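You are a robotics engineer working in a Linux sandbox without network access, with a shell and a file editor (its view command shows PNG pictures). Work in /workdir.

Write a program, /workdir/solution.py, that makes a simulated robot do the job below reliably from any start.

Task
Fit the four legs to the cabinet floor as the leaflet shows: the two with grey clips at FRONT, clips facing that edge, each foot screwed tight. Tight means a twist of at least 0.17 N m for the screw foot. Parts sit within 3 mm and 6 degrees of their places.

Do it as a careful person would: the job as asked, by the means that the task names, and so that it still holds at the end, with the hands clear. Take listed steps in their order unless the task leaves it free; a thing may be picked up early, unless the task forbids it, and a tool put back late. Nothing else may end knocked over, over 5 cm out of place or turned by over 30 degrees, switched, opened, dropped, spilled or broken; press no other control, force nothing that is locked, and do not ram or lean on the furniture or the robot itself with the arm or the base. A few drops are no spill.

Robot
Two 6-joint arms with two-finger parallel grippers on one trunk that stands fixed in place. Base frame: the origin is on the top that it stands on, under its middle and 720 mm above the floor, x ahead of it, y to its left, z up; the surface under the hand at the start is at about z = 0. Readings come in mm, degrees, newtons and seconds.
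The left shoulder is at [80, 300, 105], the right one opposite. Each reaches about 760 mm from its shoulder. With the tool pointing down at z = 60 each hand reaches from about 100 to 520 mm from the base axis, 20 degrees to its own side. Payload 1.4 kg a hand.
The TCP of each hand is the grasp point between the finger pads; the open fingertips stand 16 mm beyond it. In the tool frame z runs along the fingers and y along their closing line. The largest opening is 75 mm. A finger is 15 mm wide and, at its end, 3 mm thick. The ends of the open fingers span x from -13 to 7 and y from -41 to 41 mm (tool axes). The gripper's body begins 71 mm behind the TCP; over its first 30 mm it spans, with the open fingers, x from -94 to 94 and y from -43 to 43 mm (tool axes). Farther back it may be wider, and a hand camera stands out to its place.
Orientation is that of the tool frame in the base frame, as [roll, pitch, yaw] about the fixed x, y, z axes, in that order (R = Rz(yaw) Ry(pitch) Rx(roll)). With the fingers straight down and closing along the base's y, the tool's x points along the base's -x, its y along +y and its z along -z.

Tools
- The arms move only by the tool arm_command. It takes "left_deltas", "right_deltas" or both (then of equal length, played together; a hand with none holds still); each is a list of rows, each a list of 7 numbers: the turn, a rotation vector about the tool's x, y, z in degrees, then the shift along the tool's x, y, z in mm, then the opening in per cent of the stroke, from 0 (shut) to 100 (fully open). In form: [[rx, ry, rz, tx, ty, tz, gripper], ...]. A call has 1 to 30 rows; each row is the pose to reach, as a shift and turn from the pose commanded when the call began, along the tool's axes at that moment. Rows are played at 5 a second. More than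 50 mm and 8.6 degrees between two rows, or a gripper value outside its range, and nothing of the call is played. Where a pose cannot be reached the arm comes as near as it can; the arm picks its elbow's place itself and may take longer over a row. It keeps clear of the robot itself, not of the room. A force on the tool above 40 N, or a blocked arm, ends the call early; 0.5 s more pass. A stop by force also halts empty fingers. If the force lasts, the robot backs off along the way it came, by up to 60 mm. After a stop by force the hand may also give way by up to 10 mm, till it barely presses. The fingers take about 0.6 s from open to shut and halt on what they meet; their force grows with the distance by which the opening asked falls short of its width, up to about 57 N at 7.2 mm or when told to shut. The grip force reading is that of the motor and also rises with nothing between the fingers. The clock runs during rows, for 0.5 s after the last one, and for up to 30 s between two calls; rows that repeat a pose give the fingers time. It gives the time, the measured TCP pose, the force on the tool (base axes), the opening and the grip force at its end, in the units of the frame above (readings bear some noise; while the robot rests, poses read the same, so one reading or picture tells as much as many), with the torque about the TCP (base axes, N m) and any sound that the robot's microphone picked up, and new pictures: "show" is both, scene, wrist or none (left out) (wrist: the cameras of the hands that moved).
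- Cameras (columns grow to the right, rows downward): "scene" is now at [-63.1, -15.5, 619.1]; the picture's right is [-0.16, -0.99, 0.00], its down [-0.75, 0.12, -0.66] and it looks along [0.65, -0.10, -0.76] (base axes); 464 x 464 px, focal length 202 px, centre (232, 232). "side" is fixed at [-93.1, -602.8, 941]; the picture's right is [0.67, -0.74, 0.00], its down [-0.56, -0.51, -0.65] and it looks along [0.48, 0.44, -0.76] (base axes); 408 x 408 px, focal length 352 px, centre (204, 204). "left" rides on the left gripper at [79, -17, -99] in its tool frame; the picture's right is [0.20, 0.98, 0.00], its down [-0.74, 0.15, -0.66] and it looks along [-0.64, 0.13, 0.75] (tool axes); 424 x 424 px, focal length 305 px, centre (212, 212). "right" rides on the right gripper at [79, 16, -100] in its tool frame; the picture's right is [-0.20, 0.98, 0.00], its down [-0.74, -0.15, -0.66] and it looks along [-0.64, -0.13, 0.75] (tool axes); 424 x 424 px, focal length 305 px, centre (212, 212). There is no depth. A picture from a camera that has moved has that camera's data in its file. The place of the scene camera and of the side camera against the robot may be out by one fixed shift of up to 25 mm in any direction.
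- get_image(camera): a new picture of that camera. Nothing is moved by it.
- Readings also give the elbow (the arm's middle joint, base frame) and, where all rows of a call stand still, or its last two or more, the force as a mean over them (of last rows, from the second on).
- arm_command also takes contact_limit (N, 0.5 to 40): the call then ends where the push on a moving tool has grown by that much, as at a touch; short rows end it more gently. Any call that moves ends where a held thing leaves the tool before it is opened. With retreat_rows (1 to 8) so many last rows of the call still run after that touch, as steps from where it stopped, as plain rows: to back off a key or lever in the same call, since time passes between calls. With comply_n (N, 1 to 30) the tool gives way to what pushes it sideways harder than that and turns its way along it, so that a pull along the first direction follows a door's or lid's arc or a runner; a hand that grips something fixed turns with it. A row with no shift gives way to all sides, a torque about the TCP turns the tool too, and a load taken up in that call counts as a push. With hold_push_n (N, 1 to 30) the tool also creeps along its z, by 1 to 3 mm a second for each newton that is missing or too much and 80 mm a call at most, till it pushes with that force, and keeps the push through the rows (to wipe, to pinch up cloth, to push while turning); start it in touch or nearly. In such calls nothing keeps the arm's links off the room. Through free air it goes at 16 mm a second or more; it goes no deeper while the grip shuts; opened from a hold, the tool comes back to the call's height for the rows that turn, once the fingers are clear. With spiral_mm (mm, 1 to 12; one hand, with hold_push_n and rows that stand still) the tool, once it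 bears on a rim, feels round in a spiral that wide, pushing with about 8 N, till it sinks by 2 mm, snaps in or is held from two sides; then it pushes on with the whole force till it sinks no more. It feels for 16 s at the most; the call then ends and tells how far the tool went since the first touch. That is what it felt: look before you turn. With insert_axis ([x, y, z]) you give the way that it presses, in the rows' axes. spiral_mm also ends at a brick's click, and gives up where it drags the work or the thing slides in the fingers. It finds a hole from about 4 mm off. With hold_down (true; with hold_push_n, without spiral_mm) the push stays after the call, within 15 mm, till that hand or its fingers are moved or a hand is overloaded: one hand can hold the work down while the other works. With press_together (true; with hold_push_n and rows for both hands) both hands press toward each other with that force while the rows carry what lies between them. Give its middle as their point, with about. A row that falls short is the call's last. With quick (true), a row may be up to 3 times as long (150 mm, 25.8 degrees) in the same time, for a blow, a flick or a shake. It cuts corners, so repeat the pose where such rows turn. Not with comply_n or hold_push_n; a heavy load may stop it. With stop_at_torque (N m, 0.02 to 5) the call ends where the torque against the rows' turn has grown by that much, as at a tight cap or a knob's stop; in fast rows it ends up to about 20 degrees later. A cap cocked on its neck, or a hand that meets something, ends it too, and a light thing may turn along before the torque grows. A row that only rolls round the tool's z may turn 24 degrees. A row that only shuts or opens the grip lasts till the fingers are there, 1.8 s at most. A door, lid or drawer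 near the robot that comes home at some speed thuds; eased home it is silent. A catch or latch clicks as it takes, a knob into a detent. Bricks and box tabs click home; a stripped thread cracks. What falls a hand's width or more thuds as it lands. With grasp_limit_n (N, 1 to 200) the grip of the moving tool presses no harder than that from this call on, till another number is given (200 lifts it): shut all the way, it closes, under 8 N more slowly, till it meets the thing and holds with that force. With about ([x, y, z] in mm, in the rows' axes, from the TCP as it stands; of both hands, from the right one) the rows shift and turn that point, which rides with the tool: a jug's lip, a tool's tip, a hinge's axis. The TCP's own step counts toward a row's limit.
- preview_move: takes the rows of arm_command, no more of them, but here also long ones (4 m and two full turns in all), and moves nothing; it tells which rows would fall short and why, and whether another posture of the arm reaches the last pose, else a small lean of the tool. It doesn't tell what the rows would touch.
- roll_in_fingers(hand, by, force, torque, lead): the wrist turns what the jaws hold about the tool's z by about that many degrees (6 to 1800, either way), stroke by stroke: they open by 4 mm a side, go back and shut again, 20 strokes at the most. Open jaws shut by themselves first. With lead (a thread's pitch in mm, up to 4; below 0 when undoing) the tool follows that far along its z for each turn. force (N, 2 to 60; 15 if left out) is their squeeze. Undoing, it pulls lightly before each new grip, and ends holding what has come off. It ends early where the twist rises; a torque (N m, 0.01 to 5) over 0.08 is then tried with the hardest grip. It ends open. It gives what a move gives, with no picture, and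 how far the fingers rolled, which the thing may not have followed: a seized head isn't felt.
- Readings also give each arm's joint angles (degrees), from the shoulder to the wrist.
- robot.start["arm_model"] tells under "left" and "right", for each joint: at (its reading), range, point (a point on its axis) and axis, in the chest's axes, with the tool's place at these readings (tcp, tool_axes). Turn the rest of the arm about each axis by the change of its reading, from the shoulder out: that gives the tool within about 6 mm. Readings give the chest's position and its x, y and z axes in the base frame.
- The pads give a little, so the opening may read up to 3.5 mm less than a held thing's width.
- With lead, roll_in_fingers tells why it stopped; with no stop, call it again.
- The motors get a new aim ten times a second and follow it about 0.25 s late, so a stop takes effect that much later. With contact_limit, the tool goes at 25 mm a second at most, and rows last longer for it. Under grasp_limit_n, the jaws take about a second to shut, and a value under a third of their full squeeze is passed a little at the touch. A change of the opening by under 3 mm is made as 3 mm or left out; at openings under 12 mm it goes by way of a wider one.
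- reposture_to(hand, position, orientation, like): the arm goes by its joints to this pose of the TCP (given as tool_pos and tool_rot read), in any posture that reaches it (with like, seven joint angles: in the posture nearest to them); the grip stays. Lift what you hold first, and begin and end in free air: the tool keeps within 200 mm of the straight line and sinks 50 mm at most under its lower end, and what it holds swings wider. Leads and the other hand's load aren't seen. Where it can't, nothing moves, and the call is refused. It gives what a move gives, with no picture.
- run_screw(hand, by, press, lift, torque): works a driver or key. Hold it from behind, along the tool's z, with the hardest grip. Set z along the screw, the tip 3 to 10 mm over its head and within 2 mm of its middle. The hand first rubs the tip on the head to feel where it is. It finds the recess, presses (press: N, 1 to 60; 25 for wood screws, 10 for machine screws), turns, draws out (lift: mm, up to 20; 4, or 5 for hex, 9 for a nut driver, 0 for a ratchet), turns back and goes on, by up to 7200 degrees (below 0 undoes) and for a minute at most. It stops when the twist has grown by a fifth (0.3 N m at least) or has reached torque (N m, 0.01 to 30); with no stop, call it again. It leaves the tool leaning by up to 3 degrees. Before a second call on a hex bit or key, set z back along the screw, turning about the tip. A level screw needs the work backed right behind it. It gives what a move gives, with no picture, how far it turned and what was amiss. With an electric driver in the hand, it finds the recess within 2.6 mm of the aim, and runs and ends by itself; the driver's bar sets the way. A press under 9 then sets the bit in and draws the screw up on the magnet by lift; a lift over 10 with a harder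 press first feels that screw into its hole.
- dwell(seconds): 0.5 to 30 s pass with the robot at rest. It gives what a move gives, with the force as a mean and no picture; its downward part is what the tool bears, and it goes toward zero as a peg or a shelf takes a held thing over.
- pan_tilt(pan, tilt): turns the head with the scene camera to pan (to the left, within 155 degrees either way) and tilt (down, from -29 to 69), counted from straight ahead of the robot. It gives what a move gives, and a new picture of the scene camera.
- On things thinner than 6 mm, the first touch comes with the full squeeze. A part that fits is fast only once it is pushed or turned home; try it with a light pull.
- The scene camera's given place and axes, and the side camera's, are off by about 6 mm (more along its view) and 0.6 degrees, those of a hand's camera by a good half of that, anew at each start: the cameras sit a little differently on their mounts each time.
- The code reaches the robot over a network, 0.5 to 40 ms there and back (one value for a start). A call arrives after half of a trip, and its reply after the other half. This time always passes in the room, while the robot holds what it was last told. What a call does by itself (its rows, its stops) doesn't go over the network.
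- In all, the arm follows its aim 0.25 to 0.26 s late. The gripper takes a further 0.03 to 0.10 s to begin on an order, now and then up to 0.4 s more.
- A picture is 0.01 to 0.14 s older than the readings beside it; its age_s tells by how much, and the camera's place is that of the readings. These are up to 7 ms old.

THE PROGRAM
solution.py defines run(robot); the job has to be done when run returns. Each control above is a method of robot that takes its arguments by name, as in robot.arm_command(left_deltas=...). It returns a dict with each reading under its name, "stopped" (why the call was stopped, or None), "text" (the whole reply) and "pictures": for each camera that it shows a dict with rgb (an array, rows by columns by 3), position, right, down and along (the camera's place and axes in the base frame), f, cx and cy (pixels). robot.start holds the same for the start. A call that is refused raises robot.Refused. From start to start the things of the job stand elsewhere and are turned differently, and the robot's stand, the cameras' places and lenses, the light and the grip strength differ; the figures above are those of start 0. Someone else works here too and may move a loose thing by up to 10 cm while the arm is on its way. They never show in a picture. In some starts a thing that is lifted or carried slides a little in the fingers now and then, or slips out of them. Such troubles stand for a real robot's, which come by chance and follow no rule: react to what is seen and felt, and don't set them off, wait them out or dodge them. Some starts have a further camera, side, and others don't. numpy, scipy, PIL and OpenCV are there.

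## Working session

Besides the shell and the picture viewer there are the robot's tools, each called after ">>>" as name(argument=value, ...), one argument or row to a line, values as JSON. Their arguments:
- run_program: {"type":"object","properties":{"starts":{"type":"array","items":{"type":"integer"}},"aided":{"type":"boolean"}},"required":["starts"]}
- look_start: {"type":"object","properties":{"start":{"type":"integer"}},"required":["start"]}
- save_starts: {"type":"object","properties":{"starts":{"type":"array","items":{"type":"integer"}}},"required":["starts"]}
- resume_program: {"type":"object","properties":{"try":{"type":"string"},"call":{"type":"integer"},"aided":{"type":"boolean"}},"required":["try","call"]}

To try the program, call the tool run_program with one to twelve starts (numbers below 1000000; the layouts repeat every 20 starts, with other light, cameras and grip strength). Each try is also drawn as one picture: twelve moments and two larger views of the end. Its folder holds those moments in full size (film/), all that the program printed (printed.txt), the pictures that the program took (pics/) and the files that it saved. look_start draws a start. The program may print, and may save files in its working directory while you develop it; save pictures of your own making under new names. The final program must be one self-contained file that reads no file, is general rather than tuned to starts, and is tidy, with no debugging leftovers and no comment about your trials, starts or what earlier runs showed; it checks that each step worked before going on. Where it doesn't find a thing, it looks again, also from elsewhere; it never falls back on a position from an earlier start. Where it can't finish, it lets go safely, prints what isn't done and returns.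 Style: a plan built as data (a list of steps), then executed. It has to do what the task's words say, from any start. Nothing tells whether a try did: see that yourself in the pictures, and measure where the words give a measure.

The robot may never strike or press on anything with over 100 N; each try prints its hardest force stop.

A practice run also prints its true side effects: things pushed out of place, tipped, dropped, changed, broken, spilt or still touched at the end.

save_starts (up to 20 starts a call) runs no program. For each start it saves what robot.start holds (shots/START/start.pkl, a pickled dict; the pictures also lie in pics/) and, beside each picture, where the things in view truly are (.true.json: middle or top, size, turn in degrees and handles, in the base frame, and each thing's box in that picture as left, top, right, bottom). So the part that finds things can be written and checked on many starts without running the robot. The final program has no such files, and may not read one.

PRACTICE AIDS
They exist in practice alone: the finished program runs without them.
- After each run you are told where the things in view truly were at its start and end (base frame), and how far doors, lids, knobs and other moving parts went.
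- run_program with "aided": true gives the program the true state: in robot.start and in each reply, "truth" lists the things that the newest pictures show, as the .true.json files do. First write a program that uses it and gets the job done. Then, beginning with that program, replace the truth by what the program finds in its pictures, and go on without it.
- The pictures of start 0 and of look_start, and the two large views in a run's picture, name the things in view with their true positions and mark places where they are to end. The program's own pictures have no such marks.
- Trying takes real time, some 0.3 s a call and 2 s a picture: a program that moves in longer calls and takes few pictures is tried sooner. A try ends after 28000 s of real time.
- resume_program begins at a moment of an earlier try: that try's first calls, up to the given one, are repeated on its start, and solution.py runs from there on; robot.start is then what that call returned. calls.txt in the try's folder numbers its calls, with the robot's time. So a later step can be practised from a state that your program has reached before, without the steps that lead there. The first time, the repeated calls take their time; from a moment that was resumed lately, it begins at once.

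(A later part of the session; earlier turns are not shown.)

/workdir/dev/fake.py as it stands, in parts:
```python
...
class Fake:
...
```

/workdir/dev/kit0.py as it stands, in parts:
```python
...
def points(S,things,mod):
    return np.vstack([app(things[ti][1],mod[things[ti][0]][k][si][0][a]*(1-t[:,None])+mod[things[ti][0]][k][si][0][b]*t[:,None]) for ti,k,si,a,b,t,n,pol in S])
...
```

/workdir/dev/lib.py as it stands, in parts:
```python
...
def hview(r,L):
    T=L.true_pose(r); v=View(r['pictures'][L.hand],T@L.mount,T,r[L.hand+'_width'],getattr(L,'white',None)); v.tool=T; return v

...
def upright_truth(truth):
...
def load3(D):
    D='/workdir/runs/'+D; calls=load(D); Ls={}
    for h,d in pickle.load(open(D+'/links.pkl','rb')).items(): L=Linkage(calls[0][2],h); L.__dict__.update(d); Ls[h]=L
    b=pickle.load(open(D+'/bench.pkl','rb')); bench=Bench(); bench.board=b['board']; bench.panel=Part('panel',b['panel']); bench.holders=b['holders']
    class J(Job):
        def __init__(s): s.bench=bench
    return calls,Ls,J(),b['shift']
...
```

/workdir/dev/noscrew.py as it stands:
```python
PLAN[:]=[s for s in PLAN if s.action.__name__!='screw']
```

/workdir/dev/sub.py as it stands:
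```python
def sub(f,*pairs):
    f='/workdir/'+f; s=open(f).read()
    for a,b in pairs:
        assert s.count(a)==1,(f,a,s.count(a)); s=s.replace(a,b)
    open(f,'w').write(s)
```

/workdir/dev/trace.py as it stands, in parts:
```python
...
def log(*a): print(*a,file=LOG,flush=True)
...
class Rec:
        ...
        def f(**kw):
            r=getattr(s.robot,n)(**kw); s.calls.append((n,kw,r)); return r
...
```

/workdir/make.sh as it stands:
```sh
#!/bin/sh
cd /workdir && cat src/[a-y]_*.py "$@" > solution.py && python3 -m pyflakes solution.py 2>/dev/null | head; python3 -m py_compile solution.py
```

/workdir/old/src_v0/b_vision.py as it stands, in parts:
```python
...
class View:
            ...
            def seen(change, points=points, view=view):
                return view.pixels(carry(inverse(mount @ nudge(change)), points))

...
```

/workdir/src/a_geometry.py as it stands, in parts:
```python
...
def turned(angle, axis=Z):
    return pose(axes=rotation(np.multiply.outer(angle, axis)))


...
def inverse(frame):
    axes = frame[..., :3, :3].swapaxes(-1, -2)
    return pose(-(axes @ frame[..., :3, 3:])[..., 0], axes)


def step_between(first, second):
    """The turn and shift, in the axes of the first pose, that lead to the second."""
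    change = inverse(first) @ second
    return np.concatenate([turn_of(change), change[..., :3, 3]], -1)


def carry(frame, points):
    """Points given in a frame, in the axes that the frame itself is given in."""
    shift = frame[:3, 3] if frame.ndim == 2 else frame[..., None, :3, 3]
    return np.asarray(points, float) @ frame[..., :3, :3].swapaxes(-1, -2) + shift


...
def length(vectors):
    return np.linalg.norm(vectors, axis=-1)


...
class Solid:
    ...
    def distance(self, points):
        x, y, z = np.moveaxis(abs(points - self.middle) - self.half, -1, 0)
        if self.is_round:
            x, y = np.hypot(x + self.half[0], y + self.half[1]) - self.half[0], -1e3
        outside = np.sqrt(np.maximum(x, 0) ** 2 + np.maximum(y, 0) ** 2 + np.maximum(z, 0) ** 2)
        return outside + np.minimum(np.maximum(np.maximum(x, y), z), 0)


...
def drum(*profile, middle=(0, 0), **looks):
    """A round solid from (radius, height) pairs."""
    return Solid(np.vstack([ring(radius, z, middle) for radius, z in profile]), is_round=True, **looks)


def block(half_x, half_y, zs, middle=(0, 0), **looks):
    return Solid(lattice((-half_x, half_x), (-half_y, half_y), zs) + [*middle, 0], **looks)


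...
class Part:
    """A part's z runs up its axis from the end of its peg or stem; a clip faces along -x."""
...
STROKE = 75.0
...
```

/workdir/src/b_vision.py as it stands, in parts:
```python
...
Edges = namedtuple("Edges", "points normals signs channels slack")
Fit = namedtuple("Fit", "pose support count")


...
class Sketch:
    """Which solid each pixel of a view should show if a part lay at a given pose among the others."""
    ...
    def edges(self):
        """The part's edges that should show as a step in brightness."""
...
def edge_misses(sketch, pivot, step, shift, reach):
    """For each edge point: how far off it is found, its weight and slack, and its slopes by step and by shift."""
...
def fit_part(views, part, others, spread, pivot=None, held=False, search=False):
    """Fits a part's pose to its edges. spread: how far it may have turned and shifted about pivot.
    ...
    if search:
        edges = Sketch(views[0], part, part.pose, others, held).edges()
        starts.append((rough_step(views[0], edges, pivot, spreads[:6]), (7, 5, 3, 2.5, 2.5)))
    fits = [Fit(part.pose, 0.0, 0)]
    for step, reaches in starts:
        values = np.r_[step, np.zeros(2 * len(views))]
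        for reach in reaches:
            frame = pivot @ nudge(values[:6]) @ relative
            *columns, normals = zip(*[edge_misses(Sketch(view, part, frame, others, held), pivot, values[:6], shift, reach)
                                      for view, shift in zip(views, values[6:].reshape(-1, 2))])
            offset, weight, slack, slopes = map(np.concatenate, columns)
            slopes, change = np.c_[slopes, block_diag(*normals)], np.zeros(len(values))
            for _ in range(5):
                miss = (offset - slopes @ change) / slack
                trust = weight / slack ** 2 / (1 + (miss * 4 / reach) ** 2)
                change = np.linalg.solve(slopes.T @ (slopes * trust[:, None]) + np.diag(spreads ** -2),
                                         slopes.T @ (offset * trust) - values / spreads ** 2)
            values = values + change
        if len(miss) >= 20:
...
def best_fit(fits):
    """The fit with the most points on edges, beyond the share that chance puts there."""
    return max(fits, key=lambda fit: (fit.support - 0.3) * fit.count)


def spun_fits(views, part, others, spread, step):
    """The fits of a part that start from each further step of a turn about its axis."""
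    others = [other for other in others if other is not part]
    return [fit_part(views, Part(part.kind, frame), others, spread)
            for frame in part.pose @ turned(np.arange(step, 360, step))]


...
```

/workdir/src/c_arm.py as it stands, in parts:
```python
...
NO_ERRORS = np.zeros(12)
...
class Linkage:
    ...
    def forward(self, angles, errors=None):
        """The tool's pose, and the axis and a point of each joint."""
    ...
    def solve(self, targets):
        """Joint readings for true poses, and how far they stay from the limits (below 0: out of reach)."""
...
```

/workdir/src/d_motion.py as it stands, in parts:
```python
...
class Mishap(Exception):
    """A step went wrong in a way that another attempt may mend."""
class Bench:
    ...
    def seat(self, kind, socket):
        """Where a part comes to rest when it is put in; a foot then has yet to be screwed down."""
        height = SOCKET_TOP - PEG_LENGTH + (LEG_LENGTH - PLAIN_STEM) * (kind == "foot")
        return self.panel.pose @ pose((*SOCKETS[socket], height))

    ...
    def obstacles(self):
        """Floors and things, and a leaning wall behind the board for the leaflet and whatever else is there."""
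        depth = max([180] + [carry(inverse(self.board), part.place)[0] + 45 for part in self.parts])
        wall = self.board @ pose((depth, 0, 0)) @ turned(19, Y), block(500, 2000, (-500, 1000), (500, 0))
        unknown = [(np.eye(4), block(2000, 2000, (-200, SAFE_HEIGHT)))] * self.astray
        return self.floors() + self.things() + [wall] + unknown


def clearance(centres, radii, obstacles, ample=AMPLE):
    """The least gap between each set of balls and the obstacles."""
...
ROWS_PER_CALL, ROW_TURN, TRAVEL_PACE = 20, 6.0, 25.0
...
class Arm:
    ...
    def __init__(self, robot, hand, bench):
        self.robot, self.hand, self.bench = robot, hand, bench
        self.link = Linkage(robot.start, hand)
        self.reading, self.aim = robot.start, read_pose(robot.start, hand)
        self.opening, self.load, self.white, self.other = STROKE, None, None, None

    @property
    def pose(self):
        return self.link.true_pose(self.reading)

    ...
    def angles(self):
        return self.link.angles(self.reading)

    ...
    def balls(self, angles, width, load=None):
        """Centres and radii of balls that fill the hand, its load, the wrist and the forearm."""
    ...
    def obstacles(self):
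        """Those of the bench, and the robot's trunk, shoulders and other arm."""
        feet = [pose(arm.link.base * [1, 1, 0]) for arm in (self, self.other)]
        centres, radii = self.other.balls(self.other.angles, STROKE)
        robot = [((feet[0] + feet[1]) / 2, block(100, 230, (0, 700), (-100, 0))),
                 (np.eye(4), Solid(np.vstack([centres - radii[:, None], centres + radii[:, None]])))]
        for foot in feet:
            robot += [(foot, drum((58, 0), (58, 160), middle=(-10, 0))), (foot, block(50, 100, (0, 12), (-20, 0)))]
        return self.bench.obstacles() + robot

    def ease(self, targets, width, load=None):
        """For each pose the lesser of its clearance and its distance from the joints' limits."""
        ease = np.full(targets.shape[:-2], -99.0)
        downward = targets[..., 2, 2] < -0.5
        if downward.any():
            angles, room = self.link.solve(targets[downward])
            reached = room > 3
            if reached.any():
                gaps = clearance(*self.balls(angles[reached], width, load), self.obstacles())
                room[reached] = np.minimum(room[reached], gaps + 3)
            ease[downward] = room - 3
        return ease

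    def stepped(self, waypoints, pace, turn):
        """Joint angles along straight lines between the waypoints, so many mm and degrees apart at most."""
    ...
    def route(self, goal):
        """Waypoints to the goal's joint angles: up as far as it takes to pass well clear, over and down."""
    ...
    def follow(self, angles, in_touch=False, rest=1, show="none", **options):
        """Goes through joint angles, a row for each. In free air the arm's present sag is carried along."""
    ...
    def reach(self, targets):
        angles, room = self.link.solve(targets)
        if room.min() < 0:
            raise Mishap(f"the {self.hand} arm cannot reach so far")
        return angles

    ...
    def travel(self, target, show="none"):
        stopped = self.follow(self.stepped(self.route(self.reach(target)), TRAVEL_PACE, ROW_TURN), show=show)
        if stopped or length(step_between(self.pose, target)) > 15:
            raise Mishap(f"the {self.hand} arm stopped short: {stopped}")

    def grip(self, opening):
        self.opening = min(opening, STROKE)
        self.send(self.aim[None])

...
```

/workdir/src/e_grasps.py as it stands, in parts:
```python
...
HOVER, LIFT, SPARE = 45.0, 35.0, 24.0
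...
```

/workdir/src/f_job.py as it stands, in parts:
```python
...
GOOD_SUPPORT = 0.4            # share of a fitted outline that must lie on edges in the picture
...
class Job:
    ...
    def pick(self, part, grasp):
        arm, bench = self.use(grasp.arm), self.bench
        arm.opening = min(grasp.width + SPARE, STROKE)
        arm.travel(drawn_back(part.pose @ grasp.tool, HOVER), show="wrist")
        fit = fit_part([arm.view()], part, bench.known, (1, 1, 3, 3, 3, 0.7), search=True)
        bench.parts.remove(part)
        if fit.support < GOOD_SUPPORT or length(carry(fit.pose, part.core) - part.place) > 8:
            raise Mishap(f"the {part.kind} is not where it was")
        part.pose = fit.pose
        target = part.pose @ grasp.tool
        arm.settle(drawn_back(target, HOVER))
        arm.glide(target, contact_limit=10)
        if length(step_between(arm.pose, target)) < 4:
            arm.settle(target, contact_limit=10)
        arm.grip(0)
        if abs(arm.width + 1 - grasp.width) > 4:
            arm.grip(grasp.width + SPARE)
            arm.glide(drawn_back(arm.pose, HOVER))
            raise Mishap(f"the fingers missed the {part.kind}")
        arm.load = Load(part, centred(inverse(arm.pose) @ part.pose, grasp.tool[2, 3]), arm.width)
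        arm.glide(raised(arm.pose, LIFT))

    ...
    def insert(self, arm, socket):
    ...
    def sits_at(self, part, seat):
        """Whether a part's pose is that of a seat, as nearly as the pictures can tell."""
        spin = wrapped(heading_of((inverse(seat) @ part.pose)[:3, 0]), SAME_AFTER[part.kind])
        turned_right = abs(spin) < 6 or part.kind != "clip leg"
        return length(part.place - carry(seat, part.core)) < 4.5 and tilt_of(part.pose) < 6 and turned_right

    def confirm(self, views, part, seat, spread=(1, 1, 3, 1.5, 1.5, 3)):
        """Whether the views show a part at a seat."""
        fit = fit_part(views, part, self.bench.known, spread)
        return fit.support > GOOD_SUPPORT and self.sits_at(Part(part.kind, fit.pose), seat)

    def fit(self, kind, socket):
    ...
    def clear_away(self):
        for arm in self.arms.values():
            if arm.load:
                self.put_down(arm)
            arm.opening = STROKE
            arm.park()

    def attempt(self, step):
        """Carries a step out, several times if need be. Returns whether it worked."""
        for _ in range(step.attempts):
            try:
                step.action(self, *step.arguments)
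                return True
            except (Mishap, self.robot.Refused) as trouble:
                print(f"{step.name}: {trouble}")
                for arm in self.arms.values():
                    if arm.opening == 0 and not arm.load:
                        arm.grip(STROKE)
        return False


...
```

```bash
cd /workdir/dev && export OMP_NUM_THREADS=1 OPENBLAS_NUM_THREADS=1 && cat > t25.py <<'E'
from fake import *
calls,Ls,j0,shift=load3('017_start15'); rb=Fake(0); rb.start=calls[0][2]; job=Job(rb); b=job.bench; b.__dict__.update(j0.bench.__dict__); b.astray=False
arm=job.arms['right']; arm.link=Ls['right']; L=arm.link
print(L.low,L.high,L.rest); print(L.points); print(L.errors)
for i in (445,446,447,450):
    r=calls[i][2]; a=L.angles(r); T,ax,pts=L.forward(a,NO_ERRORS); print(i,a,'\n',pts.round().tolist(),T[:3,3], r['right_elbow'])
    c,rad=arm.balls(a,75); 
    for k,o in enumerate(arm.obstacles()[-6:]): print('   ',k,clearance(c,rad,[o],60).round(1),end='')
    print()
# the nearest the wrist came to the base axis in all normal runs
for D in ['017_start3','017_start7','017_start8','017_start10','017_start11','017_start14','017_start15','017_start4','016_start3']:
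    calls,Ls,j0,shift=load3(D); L=Ls['right']; best=[]
    for i,(n,kw,r) in enumerate(calls):
        if 'right_joint angles' in r:
            a=L.angles(r); T,ax,pts=L.forward(a,NO_ERRORS); best.append((length((pts[4]-L.points[0])[:2]).round(),pts[4][2].round(),i,a.round().tolist()))
    print(D,*sorted(best)[:2]); del calls
E
python3 t25.py | sed 's/np.float64//g'
```

```text
[-148.  -88.    2.  -88.    2. -118.] [173. 118. 175.  88. 178. 118.] [ 0.24 24.92 72.69 82.55 89.82  0.35]
[[  60.1 -300.    64. ]
 [  80.1 -299.9  104.9]
 [ 191.3 -299.4  344.4]
 [ 442.1 -298.4  371.4]
 [ 481.4 -298.2  297.3]
 [ 441.8 -298.3  262.1]]
[ 0.14 -0.52 -0.51 -2.2   0.2   0.81 -0.69 -0.35  0.06 -8.77 15.22 -2.42]
445 [  1.1 -43.6 143.8  50.4 100.8  16.3] 
 [[60.0, -300.0, 64.0], [80.0, -300.0, 105.0], [-102.0, -303.0, 296.0], [150.0, -298.0, 312.0], [220.0, -297.0, 267.0], [203.0, -304.0, 217.0]] [ 230.98 -315.77   82.2 ] [-101.9, -303.0, 296.1]
    0 14    1 60    2 10    3 60    4 60    5 60
446 [  1.1 -43.5 143.8  50.4 100.8  16.4] 
 [[60.0, -300.0, 64.0], [80.0, -300.0, 105.0], [-102.0, -303.0, 296.0], [150.0, -298.0, 312.0], [221.0, -297.0, 266.0], [203.0, -304.0, 217.0]] [ 230.97 -315.7    81.94] [-101.9, -303.0, 296.1]
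    0 14    1 60    2 10    3 60    4 60    5 60
447 [  1.1 -43.5 143.8  50.4 100.8  16.4] 
 [[60.0, -300.0, 64.0], [80.0, -300.0, 105.0], [-102.0, -303.0, 296.0], [150.0, -298.0, 312.0], [221.0, -297.0, 266.0], [203.0, -304.0, 217.0]] [ 230.97 -315.7    81.94] [-101.9, -303.0, 296.1]
    0 14    1 60    2 10    3 60    4 60    5 60
450 [  5.  -47.8 135.8  63.3 102.6  19.9] 
 [[60.0, -300.0, 64.0], [80.0, -298.0, 105.0], [-115.0, -315.0, 282.0], [127.0, -294.0, 351.0], [197.0, -288.0, 305.0], [180.0, -297.0, 256.0]] [ 207.37 -308.88  120.74] [-115.1, -314.9, 281.9]
    0 13    1 60    2 -5    3 60    4 60    5 60
017_start3 ((164.0), (357.0), 7, [39.0, -37.0, 119.0, 72.0, 88.0, -5.0]) ((190.0), (273.0), 434, [-2.0, -34.0, 137.0, 55.0, 100.0, 26.0])
017_start7 ((160.0), (266.0), 421, [8.0, -44.0, 144.0, 51.0, 110.0, 30.0]) ((161.0), (265.0), 420, [7.0, -43.0, 144.0, 51.0, 110.0, 28.0])
017_start8 ((187.0), (277.0), 439, [-4.0, -35.0, 137.0, 54.0, 98.0, 23.0]) ((188.0), (277.0), 438, [-4.0, -35.0, 137.0, 54.0, 98.0, 24.0])
017_start10 ((187.0), (276.0), 457, [-1.0, -35.0, 137.0, 54.0, 104.0, 29.0]) ((188.0), (274.0), 458, [-1.0, -35.0, 137.0, 54.0, 104.0, 29.0])
017_start11 ((166.0), (357.0), 6, [38.0, -36.0, 119.0, 72.0, 88.0, -5.0]) ((190.0), (273.0), 447, [-4.0, -34.0, 137.0, 53.0, 99.0, 15.0])
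017_start14 ((163.0), (262.0), 441, [4.0, -42.0, 144.0, 50.0, 108.0, 31.0]) ((164.0), (264.0), 442, [5.0, -42.0, 144.0, 50.0, 109.0, 32.0])
017_start15 ((137.0), (305.0), 450, [5.0, -48.0, 136.0, 63.0, 103.0, 20.0]) ((160.0), (267.0), 445, [1.0, -44.0, 144.0, 50.0, 101.0, 16.0])
017_start4 ((171.0), (359.0), 7, [42.0, -35.0, 118.0, 72.0, 88.0, -5.0]) ((202.0), (426.0), 13, [-8.0, -24.0, 98.0, 76.0, 87.0, -4.0])
016_start3 ((166.0), (358.0), 7, [39.0, -36.0, 119.0, 72.0, 88.0, -5.0]) ((178.0), (335.0), 384, [10.0, -33.0, 120.0, 77.0, 89.0, 1.0])
```

```bash
cd /workdir/dev && export OMP_NUM_THREADS=1 OPENBLAS_NUM_THREADS=1 && cat > t25.py <<'E'
from fake import *
for D in ['017_start15','017_start7','017_start14','017_start3','016_start3','016_start4','016_start6','016_start2']:
    calls,Ls,j0,shift=load3(D); rb=Fake(0); rb.start=calls[0][2]; job=Job(rb); b=job.bench; b.__dict__.update(j0.bench.__dict__); b.astray=False
    for h in Ls:
        arm=job.arms[h]; arm.link=L=Ls[h]; out=[]
        for i,(n,kw,r) in enumerate(calls):
            if h+'_deltas' in kw:
                a=L.angles(r); c=carry(L.forward(a)[0]@L.mount,[0,0,0])-L.base*[1,1,0]; c=carry(turned(-a[0]*L.axes[0,2]),c)
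                out.append((round(float(drum((68,0),(68,140)).distance(c)-24)),i,c.round().tolist(),'X'*('out of reach' in r['text'])))
        print(D,h,*sorted(out)[:4])
    del calls
E
python3 t25.py | sed 's/np.float64//g'
```

```text
017_start15 left (98, 195, [188.0, -18.0, 150.0], '') (98, 196, [188.0, -18.0, 150.0], '') (107, 20, [113.0, -26.0, 262.0], '') (116, 197, [207.0, -17.0, 109.0], '')
017_start15 right (-8, 445, [74.0, 40.0, 127.0], 'X') (-8, 446, [74.0, 40.0, 127.0], 'X') (-8, 447, [74.0, 40.0, 127.0], 'X') (-8, 448, [74.0, 40.0, 127.0], '')
017_start7 left (105, 191, [197.0, -10.0, 142.0], '') (106, 20, [115.0, -22.0, 261.0], '') (107, 192, [199.0, -9.0, 143.0], '') (123, 18, [156.0, -21.0, 257.0], '')
017_start7 right (4, 420, [81.0, 51.0, 122.0], '') (5, 421, [82.0, 52.0, 122.0], '') (16, 422, [97.0, 47.0, 85.0], '') (16, 424, [98.0, 47.0, 85.0], '')
017_start14 left (102, 200, [193.0, -11.0, 149.0], '') (104, 201, [196.0, -11.0, 147.0], '') (105, 17, [160.0, -3.0, 231.0], '') (106, 21, [115.0, -20.0, 260.0], '')
017_start14 right (4, 441, [82.0, 49.0, 116.0], '') (7, 442, [85.0, 50.0, 117.0], '') (18, 443, [101.0, 45.0, 81.0], '') (19, 444, [101.0, 46.0, 80.0], '')
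017_start3 left (104, 205, [196.0, -9.0, 142.0], '') (105, 206, [197.0, -9.0, 142.0], '') (107, 22, [118.0, -21.0, 260.0], '') (114, 18, [178.0, 2.0, 224.0], '')
017_start3 right (8, 434, [81.0, 58.0, 147.0], '') (13, 435, [85.0, 59.0, 149.0], '') (18, 38, [102.0, 3.0, 165.0], '') (18, 39, [103.0, 3.0, 163.0], '')
016_start3 left (56, 173, [18.0, -6.0, 220.0], '') (57, 171, [17.0, 9.0, 221.0], '') (64, 172, [28.0, -20.0, 228.0], '') (67, 93, [65.0, 19.0, 231.0], '')
016_start3 right (19, 368, [104.0, 5.0, 163.0], '') (19, 369, [104.0, 5.0, 163.0], '') (20, 367, [105.0, 4.0, 164.0], '') (45, 370, [103.0, 5.0, 199.0], '')
016_start4 left (36, 245, [125.0, 22.0, 150.0], '') (37, 246, [126.0, 22.0, 153.0], '') (52, 250, [143.0, 17.0, 149.0], '') (53, 247, [144.0, 18.0, 117.0], '')
016_start4 right (8, 193, [95.0, -29.0, 138.0], '') (8, 195, [96.0, -29.0, 135.0], '') (9, 194, [97.0, -29.0, 136.0], '') (11, 403, [83.0, 61.0, 146.0], '')
016_start6 left (34, 183, [90.0, -44.0, 189.0], '') (37, 261, [87.0, -46.0, 193.0], '') (67, 190, [71.0, 18.0, 231.0], '') (82, 197, [163.0, 59.0, 139.0], '')
016_start6 right (-4, 333, [76.0, 40.0, 147.0], '') (-2, 334, [79.0, 42.0, 146.0], '') (10, 336, [95.0, 38.0, 104.0], '') (10, 337, [95.0, 39.0, 104.0], '')
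016_start2 left (37, 70, [107.0, -43.0, 178.0], '') (80, 77, [96.0, 38.0, 238.0], '') (83, 252, [95.0, 39.0, 241.0], '') (84, 60, [93.0, 39.0, 243.0], '')
016_start2 right (-8, 310, [74.0, 40.0, 140.0], '') (-7, 116, [72.0, 32.0, 153.0], '') (-6, 115, [73.0, 32.0, 154.0], '') (-6, 117, [73.0, 32.0, 154.0], '')
```

```bash
cd /workdir && export OMP_NUM_THREADS=1 OPENBLAS_NUM_THREADS=1 && python3 - <<'E'
import sys; sys.path.insert(0,'/workdir/dev')
from sub import sub
sub('src/d_motion.py',
('''        self.opening, self.load, self.white, self.other = STROKE, None, None, None
''','''        self.opening, self.load, self.white, self.other = STROKE, None, None, None
        self.dead_ends = []          # poses that it failed to get to or to grip at, in the present step
'''),
('''        """Those of the bench, and the robot's trunk, shoulders and other arm."""''','''        """Those of the bench, and the robot's mast, shoulders and other arm."""'''),
('''block(100, 230, (0, 700), (-100, 0))),''','''drum((60, 0), (60, 700), middle=(-60, 0))),'''),
('''(foot, drum((58, 0), (58, 160), middle=(-10, 0)))''','''(foot, drum((68, 0), (68, 140)))'''),
('''        downward = targets[..., 2, 2] < -0.5
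        if downward.any():
            angles, room = self.link.solve(targets[downward])
            reached = room > 3
            if reached.any():
                gaps = clearance(*self.balls(angles[reached], width, load), self.obstacles())
                room[reached] = np.minimum(room[reached], gaps + 3)
            ease[downward] = room - 3
        return ease
''','''        chosen = targets[..., 2, 2] < -0.5
        for failed in self.dead_ends:
            chosen &= length(step_between(failed, targets)) > 12
        if chosen.any():
            angles, room = self.link.solve(targets[chosen])
            reached = room > 4.5
            chosen[chosen] = reached
            if reached.any():
                gaps = clearance(*self.balls(angles[reached], width, load), self.obstacles())
                ease[chosen] = np.minimum(room[reached] - 3, gaps)
        return ease
'''),
('''        stopped = self.follow(self.stepped(self.route(self.reach(target)), TRAVEL_PACE, ROW_TURN), show=show)
        if stopped or length(step_between(self.pose, target)) > 15:
            raise Mishap(f"the {self.hand} arm stopped short: {stopped}")
''','''        self.dead_ends.append(target)
        stopped = self.follow(self.stepped(self.route(self.reach(target)), TRAVEL_PACE, ROW_TURN), show=show)
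        if stopped or length(step_between(self.pose, target)) > 15:
            raise Mishap(f"the {self.hand} arm stopped short: {stopped}")
        self.dead_ends.pop()
'''))
E
cd dev; cat > t26.py <<'E'
"""spin check in the confirm and inspect views"""
from lib import *
import re
for D in sys.argv[1:]:
    calls,Ls,job,shift=load3(D); b=job.bench; last=0; step=''; seen=set()
    tp=[p for p in upright_truth(calls[0][2]['truth']) if p.kind=='panel'][0]; M=b.panel.pose@inverse(tp.pose)
    pics=[(i,h) for i,(n,kw,r) in enumerate(calls) for h in Ls if i and h in r.get('pictures',{}) and 'left_tool_rot' in r]
    for line in open(f'/workdir/runs/{D}/log.txt'):
        m=re.match(r'  (\d+) [lr] t',line)
        if m: last=int(m[1])
        if line.startswith('====='): step=line[6:].strip()
        if line.startswith('> confirm clip'):
            use=[(i,h) for i,h in pics if i<=last][-(3 if 'check' in step else 1):]; views=[hview(calls[i][2],Ls[h]) for i,h in use]
            socket=step[-11:].strip() if 'check' not in step else ('front right' if 'c' in seen else 'front left')
            if 'check' in step: seen.add('c')
            known=[b.panel]+[Part(q.kind,M@q.pose) for q in upright_truth(calls[use[-1][0]][2]['truth']) if q.kind!='panel']
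            p=Part('clip leg',b.seat('clip leg',socket)); known=[q for q in known if q.kind!='clip leg' or length(q.place-p.place)>20]
            fits=[fit_part(views,Part('clip leg',f),known,(1,1,3,1.5,1.5,3)) for f in p.pose@turned(np.arange(0,360,90))]
            print(D,socket,len(views),*['%.2f/%d=%.0f'%(f.support,f.count,(f.support-.3)*f.count) for f in fits],flush=True)
    del calls
E
(python3 t26.py 017_start10 017_start11 017_start14 017_start15 > /tmp/c0.txt 2>&1 & python3 t26.py 017_start17 017_start3 017_start7 017_start8 > /tmp/c1.txt 2>&1; wait); cat /tmp/c?.txt
```

```text
017_start10 front left 1 0.82/182=96 0.57/211=57 0.77/152=72 0.62/194=62
017_start10 front right 1 0.81/192=99 0.72/182=76 0.65/175=61 0.57/194=52
017_start10 front left 3 0.91/150=92 0.47/158=27 0.58/163=45 0.76/118=54
017_start10 front right 3 0.87/83=47 0.83/79=42 0.55/119=30 0.45/116=17
017_start11 front left 1 0.90/179=108 0.67/191=70 0.75/163=73 0.61/206=63
017_start11 front right 1 0.89/179=106 0.62/200=64 0.72/163=68 0.63/191=63
017_start11 front left 3 0.92/167=103 0.50/168=34 0.63/171=57 0.85/129=71
017_start11 front right 3 0.98/86=58 0.88/74=43 0.60/110=33 0.45/107=16
017_start14 front left 1 0.88/187=109 0.71/197=81 0.81/169=86 0.68/208=78
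017_start14 front right 1 0.94/195=125 0.70/199=79 0.81/182=92 0.80/188=95
017_start14 front left 3 0.88/273=158 0.55/269=67 0.69/261=101 0.78/222=107
017_start14 front right 3 0.98/58=40 0.98/57=39 0.76/74=34 0.59/78=23
017_start15 front left 1 0.91/173=106 0.67/186=69 0.76/161=73 0.61/198=62
017_start15 front right 1 0.96/183=120 0.69/208=81 0.82/169=88 0.73/190=81
017_start15 front left 3 0.92/256=158 0.62/247=80 0.73/245=107 0.82/208=108
017_start15 front right 3 0.98/64=44 1.00/65=46 0.77/83=39 0.61/92=28
017_start17 front left 1 0.81/180=91 0.58/190=52 0.70/153=61 0.50/209=42
017_start17 front right 1 0.71/196=80 0.79/176=86 0.84/190=103 0.89/159=93
017_start17 front left 3 0.94/158=101 0.53/157=36 0.67/150=55 0.81/119=61
017_start17 front right 3 0.62/93=29 0.86/73=41 0.83/117=62 0.53/115=26
017_start3 front left 1 0.89/184=109 0.71/196=80 0.78/165=80 0.64/206=70
017_start3 front right 1 0.87/167=95 0.61/192=60 0.78/154=74 0.68/179=68
017_start3 front left 3 0.94/159=101 0.52/160=35 0.66/148=53 0.84/124=66
017_start3 front right 3 0.97/87=58 0.90/76=45 0.61/113=35 0.50/114=22
017_start7 front left 1 0.81/184=93 0.62/191=60 0.75/155=69 0.55/206=52
017_start7 front right 1 0.94/186=118 0.65/207=72 0.78/166=79 0.70/196=78
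017_start7 front left 3 0.91/155=94 0.49/163=30 0.59/164=47 0.76/117=54
017_start7 front right 3 0.85/77=43 0.76/72=33 0.56/110=29 0.44/106=15
017_start8 front left 1 0.86/175=98 0.63/188=62 0.80/149=74 0.58/189=53
017_start8 front right 1 0.97/189=126 0.67/217=79 0.80/176=88 0.71/194=79
017_start8 front left 3 0.92/154=96 0.48/158=29 0.62/169=54 0.81/120=61
017_start8 front right 3 0.97/91=61 0.87/78=45 0.58/117=32 0.46/115=19
```

```bash
cd /workdir && export OMP_NUM_THREADS=1 OPENBLAS_NUM_THREADS=1 && python3 - <<'E'
import sys; sys.path.insert(0,'/workdir/dev')
from sub import sub
sub('src/b_vision.py',
('''Fit = namedtuple("Fit", "pose support count")
''','''

class Fit(namedtuple("Fit", "pose support count")):
    """A fitted pose. Of so many points of its outline, the share called support lies on edges."""

    @property
    def merit(self):
        """The number of points on edges, beyond those that chance puts there."""
        return (self.support - 0.3) * self.count
'''),
('''    """The fit with the most points on edges, beyond the share that chance puts there."""
    return max(fits, key=lambda fit: (fit.support - 0.3) * fit.count)
''','''    return max(fits, key=lambda fit: fit.merit)
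'''),
('''            *columns, normals = zip(*[edge_misses(Sketch(view, part, frame, others, held), pivot, values[:6], shift, reach)
                                      for view, shift in zip(views, values[6:].reshape(-1, 2))])
''','''            sketches = [Sketch(view, part, frame, others, held) for view in views]
            *columns, normals = zip(*[edge_misses(sketch, pivot, values[:6], shift, reach)
                                      for sketch, shift in zip(sketches, values[6:].reshape(-1, 2))])
'''))
sub('src/f_job.py',
('''        fit = fit_part(views, part, self.bench.known, spread)
        return fit.support > GOOD_SUPPORT and self.sits_at(Part(part.kind, fit.pose), seat)
''','''        known = self.bench.known
        fit = fit_part(views, part, known, spread)
        if part.kind == "clip leg" and best_fit(spun_fits(views, part, known, spread, 90)).merit > 1.15 * fit.merit:
            return False
        return fit.support > GOOD_SUPPORT and self.sits_at(Part(part.kind, fit.pose), seat)
'''),
('''        arm.grip(0)
        if abs(arm.width + 1 - grasp.width) > 4:
            arm.grip(grasp.width + SPARE)
''','''        if length(step_between(arm.pose, target)) < 12:
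            arm.grip(0)
        if abs(arm.width + 1 - grasp.width) > 4:
            arm.dead_ends.append(target)
            arm.grip(grasp.width + SPARE)
'''),
('''        for _ in range(step.attempts):
            try:
''','''        for arm in self.arms.values():
            arm.dead_ends.clear()
        for _ in range(step.attempts):
            try:
'''))
E
cat dev/fake.py; cd dev; (python3 t17.py 0 2 > /tmp/d0.txt 2>&1 & python3 t17.py 1 2 > /tmp/d1.txt 2>&1; wait); sort -n /tmp/d?.txt | cut -c1-150
```

```text
from lib import *
import copy
class Fake:
    class Refused(Exception): pass
    def __init__(s,n=0):
        s.start=pickle.load(open(f'/workdir/shots/{n}/start.pkl','rb')); s.r=dict(s.start); s.L={h:Linkage(s.start,h) for h in('left','right')}; s.rows=0
    def arm_command(s,show='none',**k):
        r=dict(s.r)
        for h,L in s.L.items():
            if h+'_deltas' in k:
                rows=np.array(k[h+'_deltas']); s.rows+=len(rows); d=np.diff(np.vstack([np.zeros(6),rows[:,:6]]),axis=0)
                assert length(d[:,:3]).max()<8.6 and length(d[:,3:]).max()<50 and len(rows)<=30,(length(d[:,:3]).max(),length(d[:,3:]).max())
                T=read_pose(r,h)@nudge(rows[-1,:6]); q,room=L.solve(T); a=np.zeros(7); a[JOINTS]=q
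                r[h+'_joint angles']=a; r[h+'_tool_pos']=T[:3,3]; r[h+'_tool_rot']=Rotation.from_matrix(T[:3,:3]).as_euler('xyz',degrees=True)
        r['stopped']=None; s.r=r; return r
def make_job(n=0):
    rb=Fake(n); job=Job(rb); b=job.bench
    truth=load('/workdir/runs/011_start2')[0][2]['truth'] if n!=1 else load('/workdir/runs/010_start1')[0][2]['truth']
    parts=upright_truth(truth); b.panel=[p for p in parts if p.kind=='panel'][0]; b.board=b.panel.pose.copy(); b.parts=[p for p in parts if p.kind!='panel']
    b.holders=[carry(inverse(b.board),p.place)[:2] for p in b.parts]; b.astray=False
    return job
1 016_start2_034_clip clip leg [316.  92.  33.] tilt 86 left worth 15 at [ -2. -10.  80.] lean 85 fits False cpu 5
2 016_start2_046_clip clip leg [317.  90.  34.] tilt 86 left worth 15 at [ -2. -10.  80.] lean 85 fits False cpu 5
3 016_start2_062_clip clip leg [288. 185.  29.] tilt 89 left worth 20 at [-0. -9. 85.] lean 55 fits False cpu 6
5 016_start2_111_clip clip leg [ 205. -283.   39.] tilt 89 right worth -2 at [10.  3. 72.] lean 105 fits False cpu 3
6 016_start2_127_clip clip leg [ 297. -450.   29.] tilt 89 right worth 38 at [ 1. -0. 71.] lean 55 fits False cpu 7
8 016_start2_204_plain plain leg [390.  91.  29.] tilt 92 left worth -7 at [10.  2. 76.] lean 85 fits False cpu 3
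9 016_start2_207_plain plain leg [389.  91.  29.] tilt 93 left worth -11 at [ 0. 10. 84.] lean 85 fits False cpu 4
10 016_start2_234_foot foot [350. -17.  43.] tilt 174 left worth -4 at [-6.  1.  2.] lean 135 fits False cpu 5
11 016_start2_238_foot foot [349. -17.  47.] tilt 172 left worth -4 at [ 4. -4.  2.] lean 135 fits False cpu 6
12 016_start2_254_foot foot [290. 193.  33.] tilt 60 left worth 13 at [-2.  4. 38.] lean 45 fits True cpu 0
13 016_start2_279_foot foot [ 473. -285.   41.] tilt 40 right worth 36 at [ 1.  1. 34.] lean 65 fits False cpu 5
14 016_start2_295_foot foot [ 353. -444.   24.] tilt 60 right worth 15 at [-1.  1. 34.] lean 35 fits True cpu 0
15 016_start2_323_foot foot [ 269. -294.   36.] tilt 63 right worth 17 at [ 1.  1. 35.] lean 25 fits True cpu 0
18 016_start3_131_clip plain leg [240. -18.  65.] tilt 85 right worth 38 at [-1.  0. 75.] lean 55 fits False cpu 9
19 016_start3_148_clip plain leg [286. 193.  27.] tilt 92 left worth 21 at [-0. -9. 54.] lean 55 fits False cpu 8
20 016_start3_155_clip plain leg [286. 193.  27.] tilt 92 left worth 21 at [-0. -9. 54.] lean 55 fits False cpu 7
22 016_start3_378_clip foot [ 248. -351.   43.] tilt 21 right worth 19 at [ 1. -2. 35.] lean 25 fits True cpu 0
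23 016_start3_381_clip clip leg [ 262. -278.   38.] tilt 94 right worth 16 at [ 0.  5. 74.] lean 55 fits False cpu 4
24 016_start3_381_clip foot [ 247. -351.   44.] tilt 21 right worth 20 at [ 1. -2. 35.] lean 25 fits True cpu 0
25 016_start3_432_plain plain leg [ 382. -219.   53.] tilt 50 right worth 14 at [-0. -2. 72.] lean 35 fits True cpu 0
26 016_start3_461_plain clip leg [344. 126.  36.] tilt 101 left worth 20 at [-1. -7. 80.] lean 55 fits False cpu 3
27 016_start3_464_plain clip leg [343. 126.  35.] tilt 100 left worth 20 at [-1. -7. 80.] lean 55 fits False cpu 3
28 016_start3_475_plain clip leg [346. 125.  32.] tilt 97 left worth 11 at [-2. -7. 80.] lean 55 fits False cpu 4
29 016_start3_478_plain clip leg [345. 125.  32.] tilt 97 left worth 13 at [-2. -7. 80.] lean 55 fits False cpu 3
30 016_start3_718_foot foot [ 415. -399.   27.] tilt 58 right worth 25 at [-5. -3. 44.] lean 45 fits False cpu 3
31 016_start3_734_foot foot [ 279. -440.   26.] tilt 58 right worth 18 at [-2.  0. 35.] lean 25 fits True cpu 0
33 016_start4_103_clip plain leg [328. -81.  47.] tilt 92 right worth 17 at [-4. -6. 57.] lean 55 fits False cpu 7
35 016_start4_152_plain plain leg [ 385. -247.   39.] tilt 95 right worth 17 at [-1. -3. 78.] lean 55 fits False cpu 7
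36 016_start4_158_plain plain leg [ 386. -247.   39.] tilt 94 right worth 13 at [ 7.  0. 80.] lean 55 fits False cpu 7
38 016_start4_204_plain clip leg [391. -25.  58.] tilt 68 left worth 31 at [-0.  1. 82.] lean 45 fits False cpu 7
39 016_start4_207_plain clip leg [390. -26.  59.] tilt 67 left worth 31 at [-0.  1. 82.] lean 45 fits False cpu 7
42 016_start4_299_foot foot [335.  93.  36.] tilt 52 left worth 29 at [ 0. 10. 38.] lean 85 fits False cpu 7
43 016_start4_316_foot foot [280. 204.  34.] tilt 58 left worth 15 at [-0. -5. 38.] lean 35 fits True cpu 0
44 016_start4_347_foot foot [ 473. -207.   17.] tilt 175 right worth -7 at [-1. -4.  1.] lean 145 fits False cpu 3
45 016_start4_358_foot foot [ 477. -210.   20.] tilt 175 right worth -7 at [2. 4. 1.] lean 145 fits False cpu 4
46 016_start4_387_foot foot [ 409. -281.   37.] tilt 58 right worth 9 at [-0. -5. 38.] lean 45 fits True cpu 0
49 016_start6_063_clip foot [ 268. -319.   43.] tilt 13 right worth 20 at [-2.  1. 35.] lean 25 fits True cpu 0
52 016_start6_136_plain plain leg [398. 120.  32.] tilt 91 left worth 3 at [ 5. -8. 76.] lean 85 fits False cpu 2
53 016_start6_139_plain plain leg [400. 120.  29.] tilt 97 left worth -29 at [-5.  8. 76.] lean 85 fits False cpu 2
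54 016_start6_174_plain plain leg [294. 216.  29.] tilt 91 left worth 22 at [ 6. -7. 54.] lean 55 fits False cpu 7
56 016_start6_220_foot foot [434. 107.  37.] tilt 51 left worth 11 at [ 1.  2. 34.] lean 35 fits True cpu 0
57 016_start6_252_foot foot [296. 178.  25.] tilt 178 left worth -7 at [ 2. -5.  2.] lean 135 fits False cpu 5
58 016_start6_269_foot foot [298. 223.  35.] tilt 60 left worth 14 at [ 0.  1. 34.] lean 45 fits True cpu 0
59 016_start6_301_foot foot [ 487. -284.   25.] tilt 60 right worth 19 at [-0.  0. 37.] lean 85 fits False cpu 4
60 016_start6_317_foot foot [ 301. -422.   24.] tilt 57 right worth 17 at [ 1. -2. 35.] lean 25 fits True cpu 0
61 016_start6_349_foot foot [ 387. -229.   39.] tilt 57 right worth 16 at [ 2. -0. 34.] lean 35 fits True cpu 0
62 017_start10_045_clip clip leg [ 289. -279.   50.] tilt 45 right worth 26 at [-1.  7. 88.] lean 55 fits False cpu 7
66 017_start4_089_clip clip leg [ 343. -230.   38.] tilt 76 right worth 2 at [-10.   0.  82.] lean 75 fits False cpu 2
67 017_start4_095_clip clip leg [ 343. -229.   38.] tilt 76 right worth 2 at [-10.   0.  82.] lean 75 fits False cpu 3
68 017_start4_098_clip clip leg [ 343. -229.   37.] tilt 76 right worth 1 at [-10.   0.  82.] lean 75 fits False cpu 2
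69 017_start4_110_clip clip leg [ 347. -223.   39.] tilt 73 right worth 15 at [-10.   0.  74.] lean 75 fits False cpu 4
70 017_start4_110_clip plain leg [ 422. -254.   32.] tilt 95 right worth 9 at [-9. -2. 45.] lean 105 fits False cpu 4
71 017_start4_118_clip clip leg [ 346. -224.   38.] tilt 73 right worth 15 at [-10.   0.  74.] lean 75 fits False cpu 4
72 017_start4_118_clip plain leg [ 422. -255.   31.] tilt 95 right worth 9 at [ 9. -0. 45.] lean 105 fits False cpu 3
73 017_start4_123_clip clip leg [ 347. -223.   39.] tilt 74 right worth 14 at [-10.   0.  74.] lean 75 fits False cpu 4
74 017_start4_123_clip plain leg [ 423. -254.   32.] tilt 95 right worth 8 at [-2.  9. 45.] lean 105 fits False cpu 3
```

```bash
cd /workdir && ./make.sh dev/trace.py dev/noscrew.py dev/drop.py && awk 'length>120{print FILENAME": "FNR}' src/*.py
```

```text
(no output)
```

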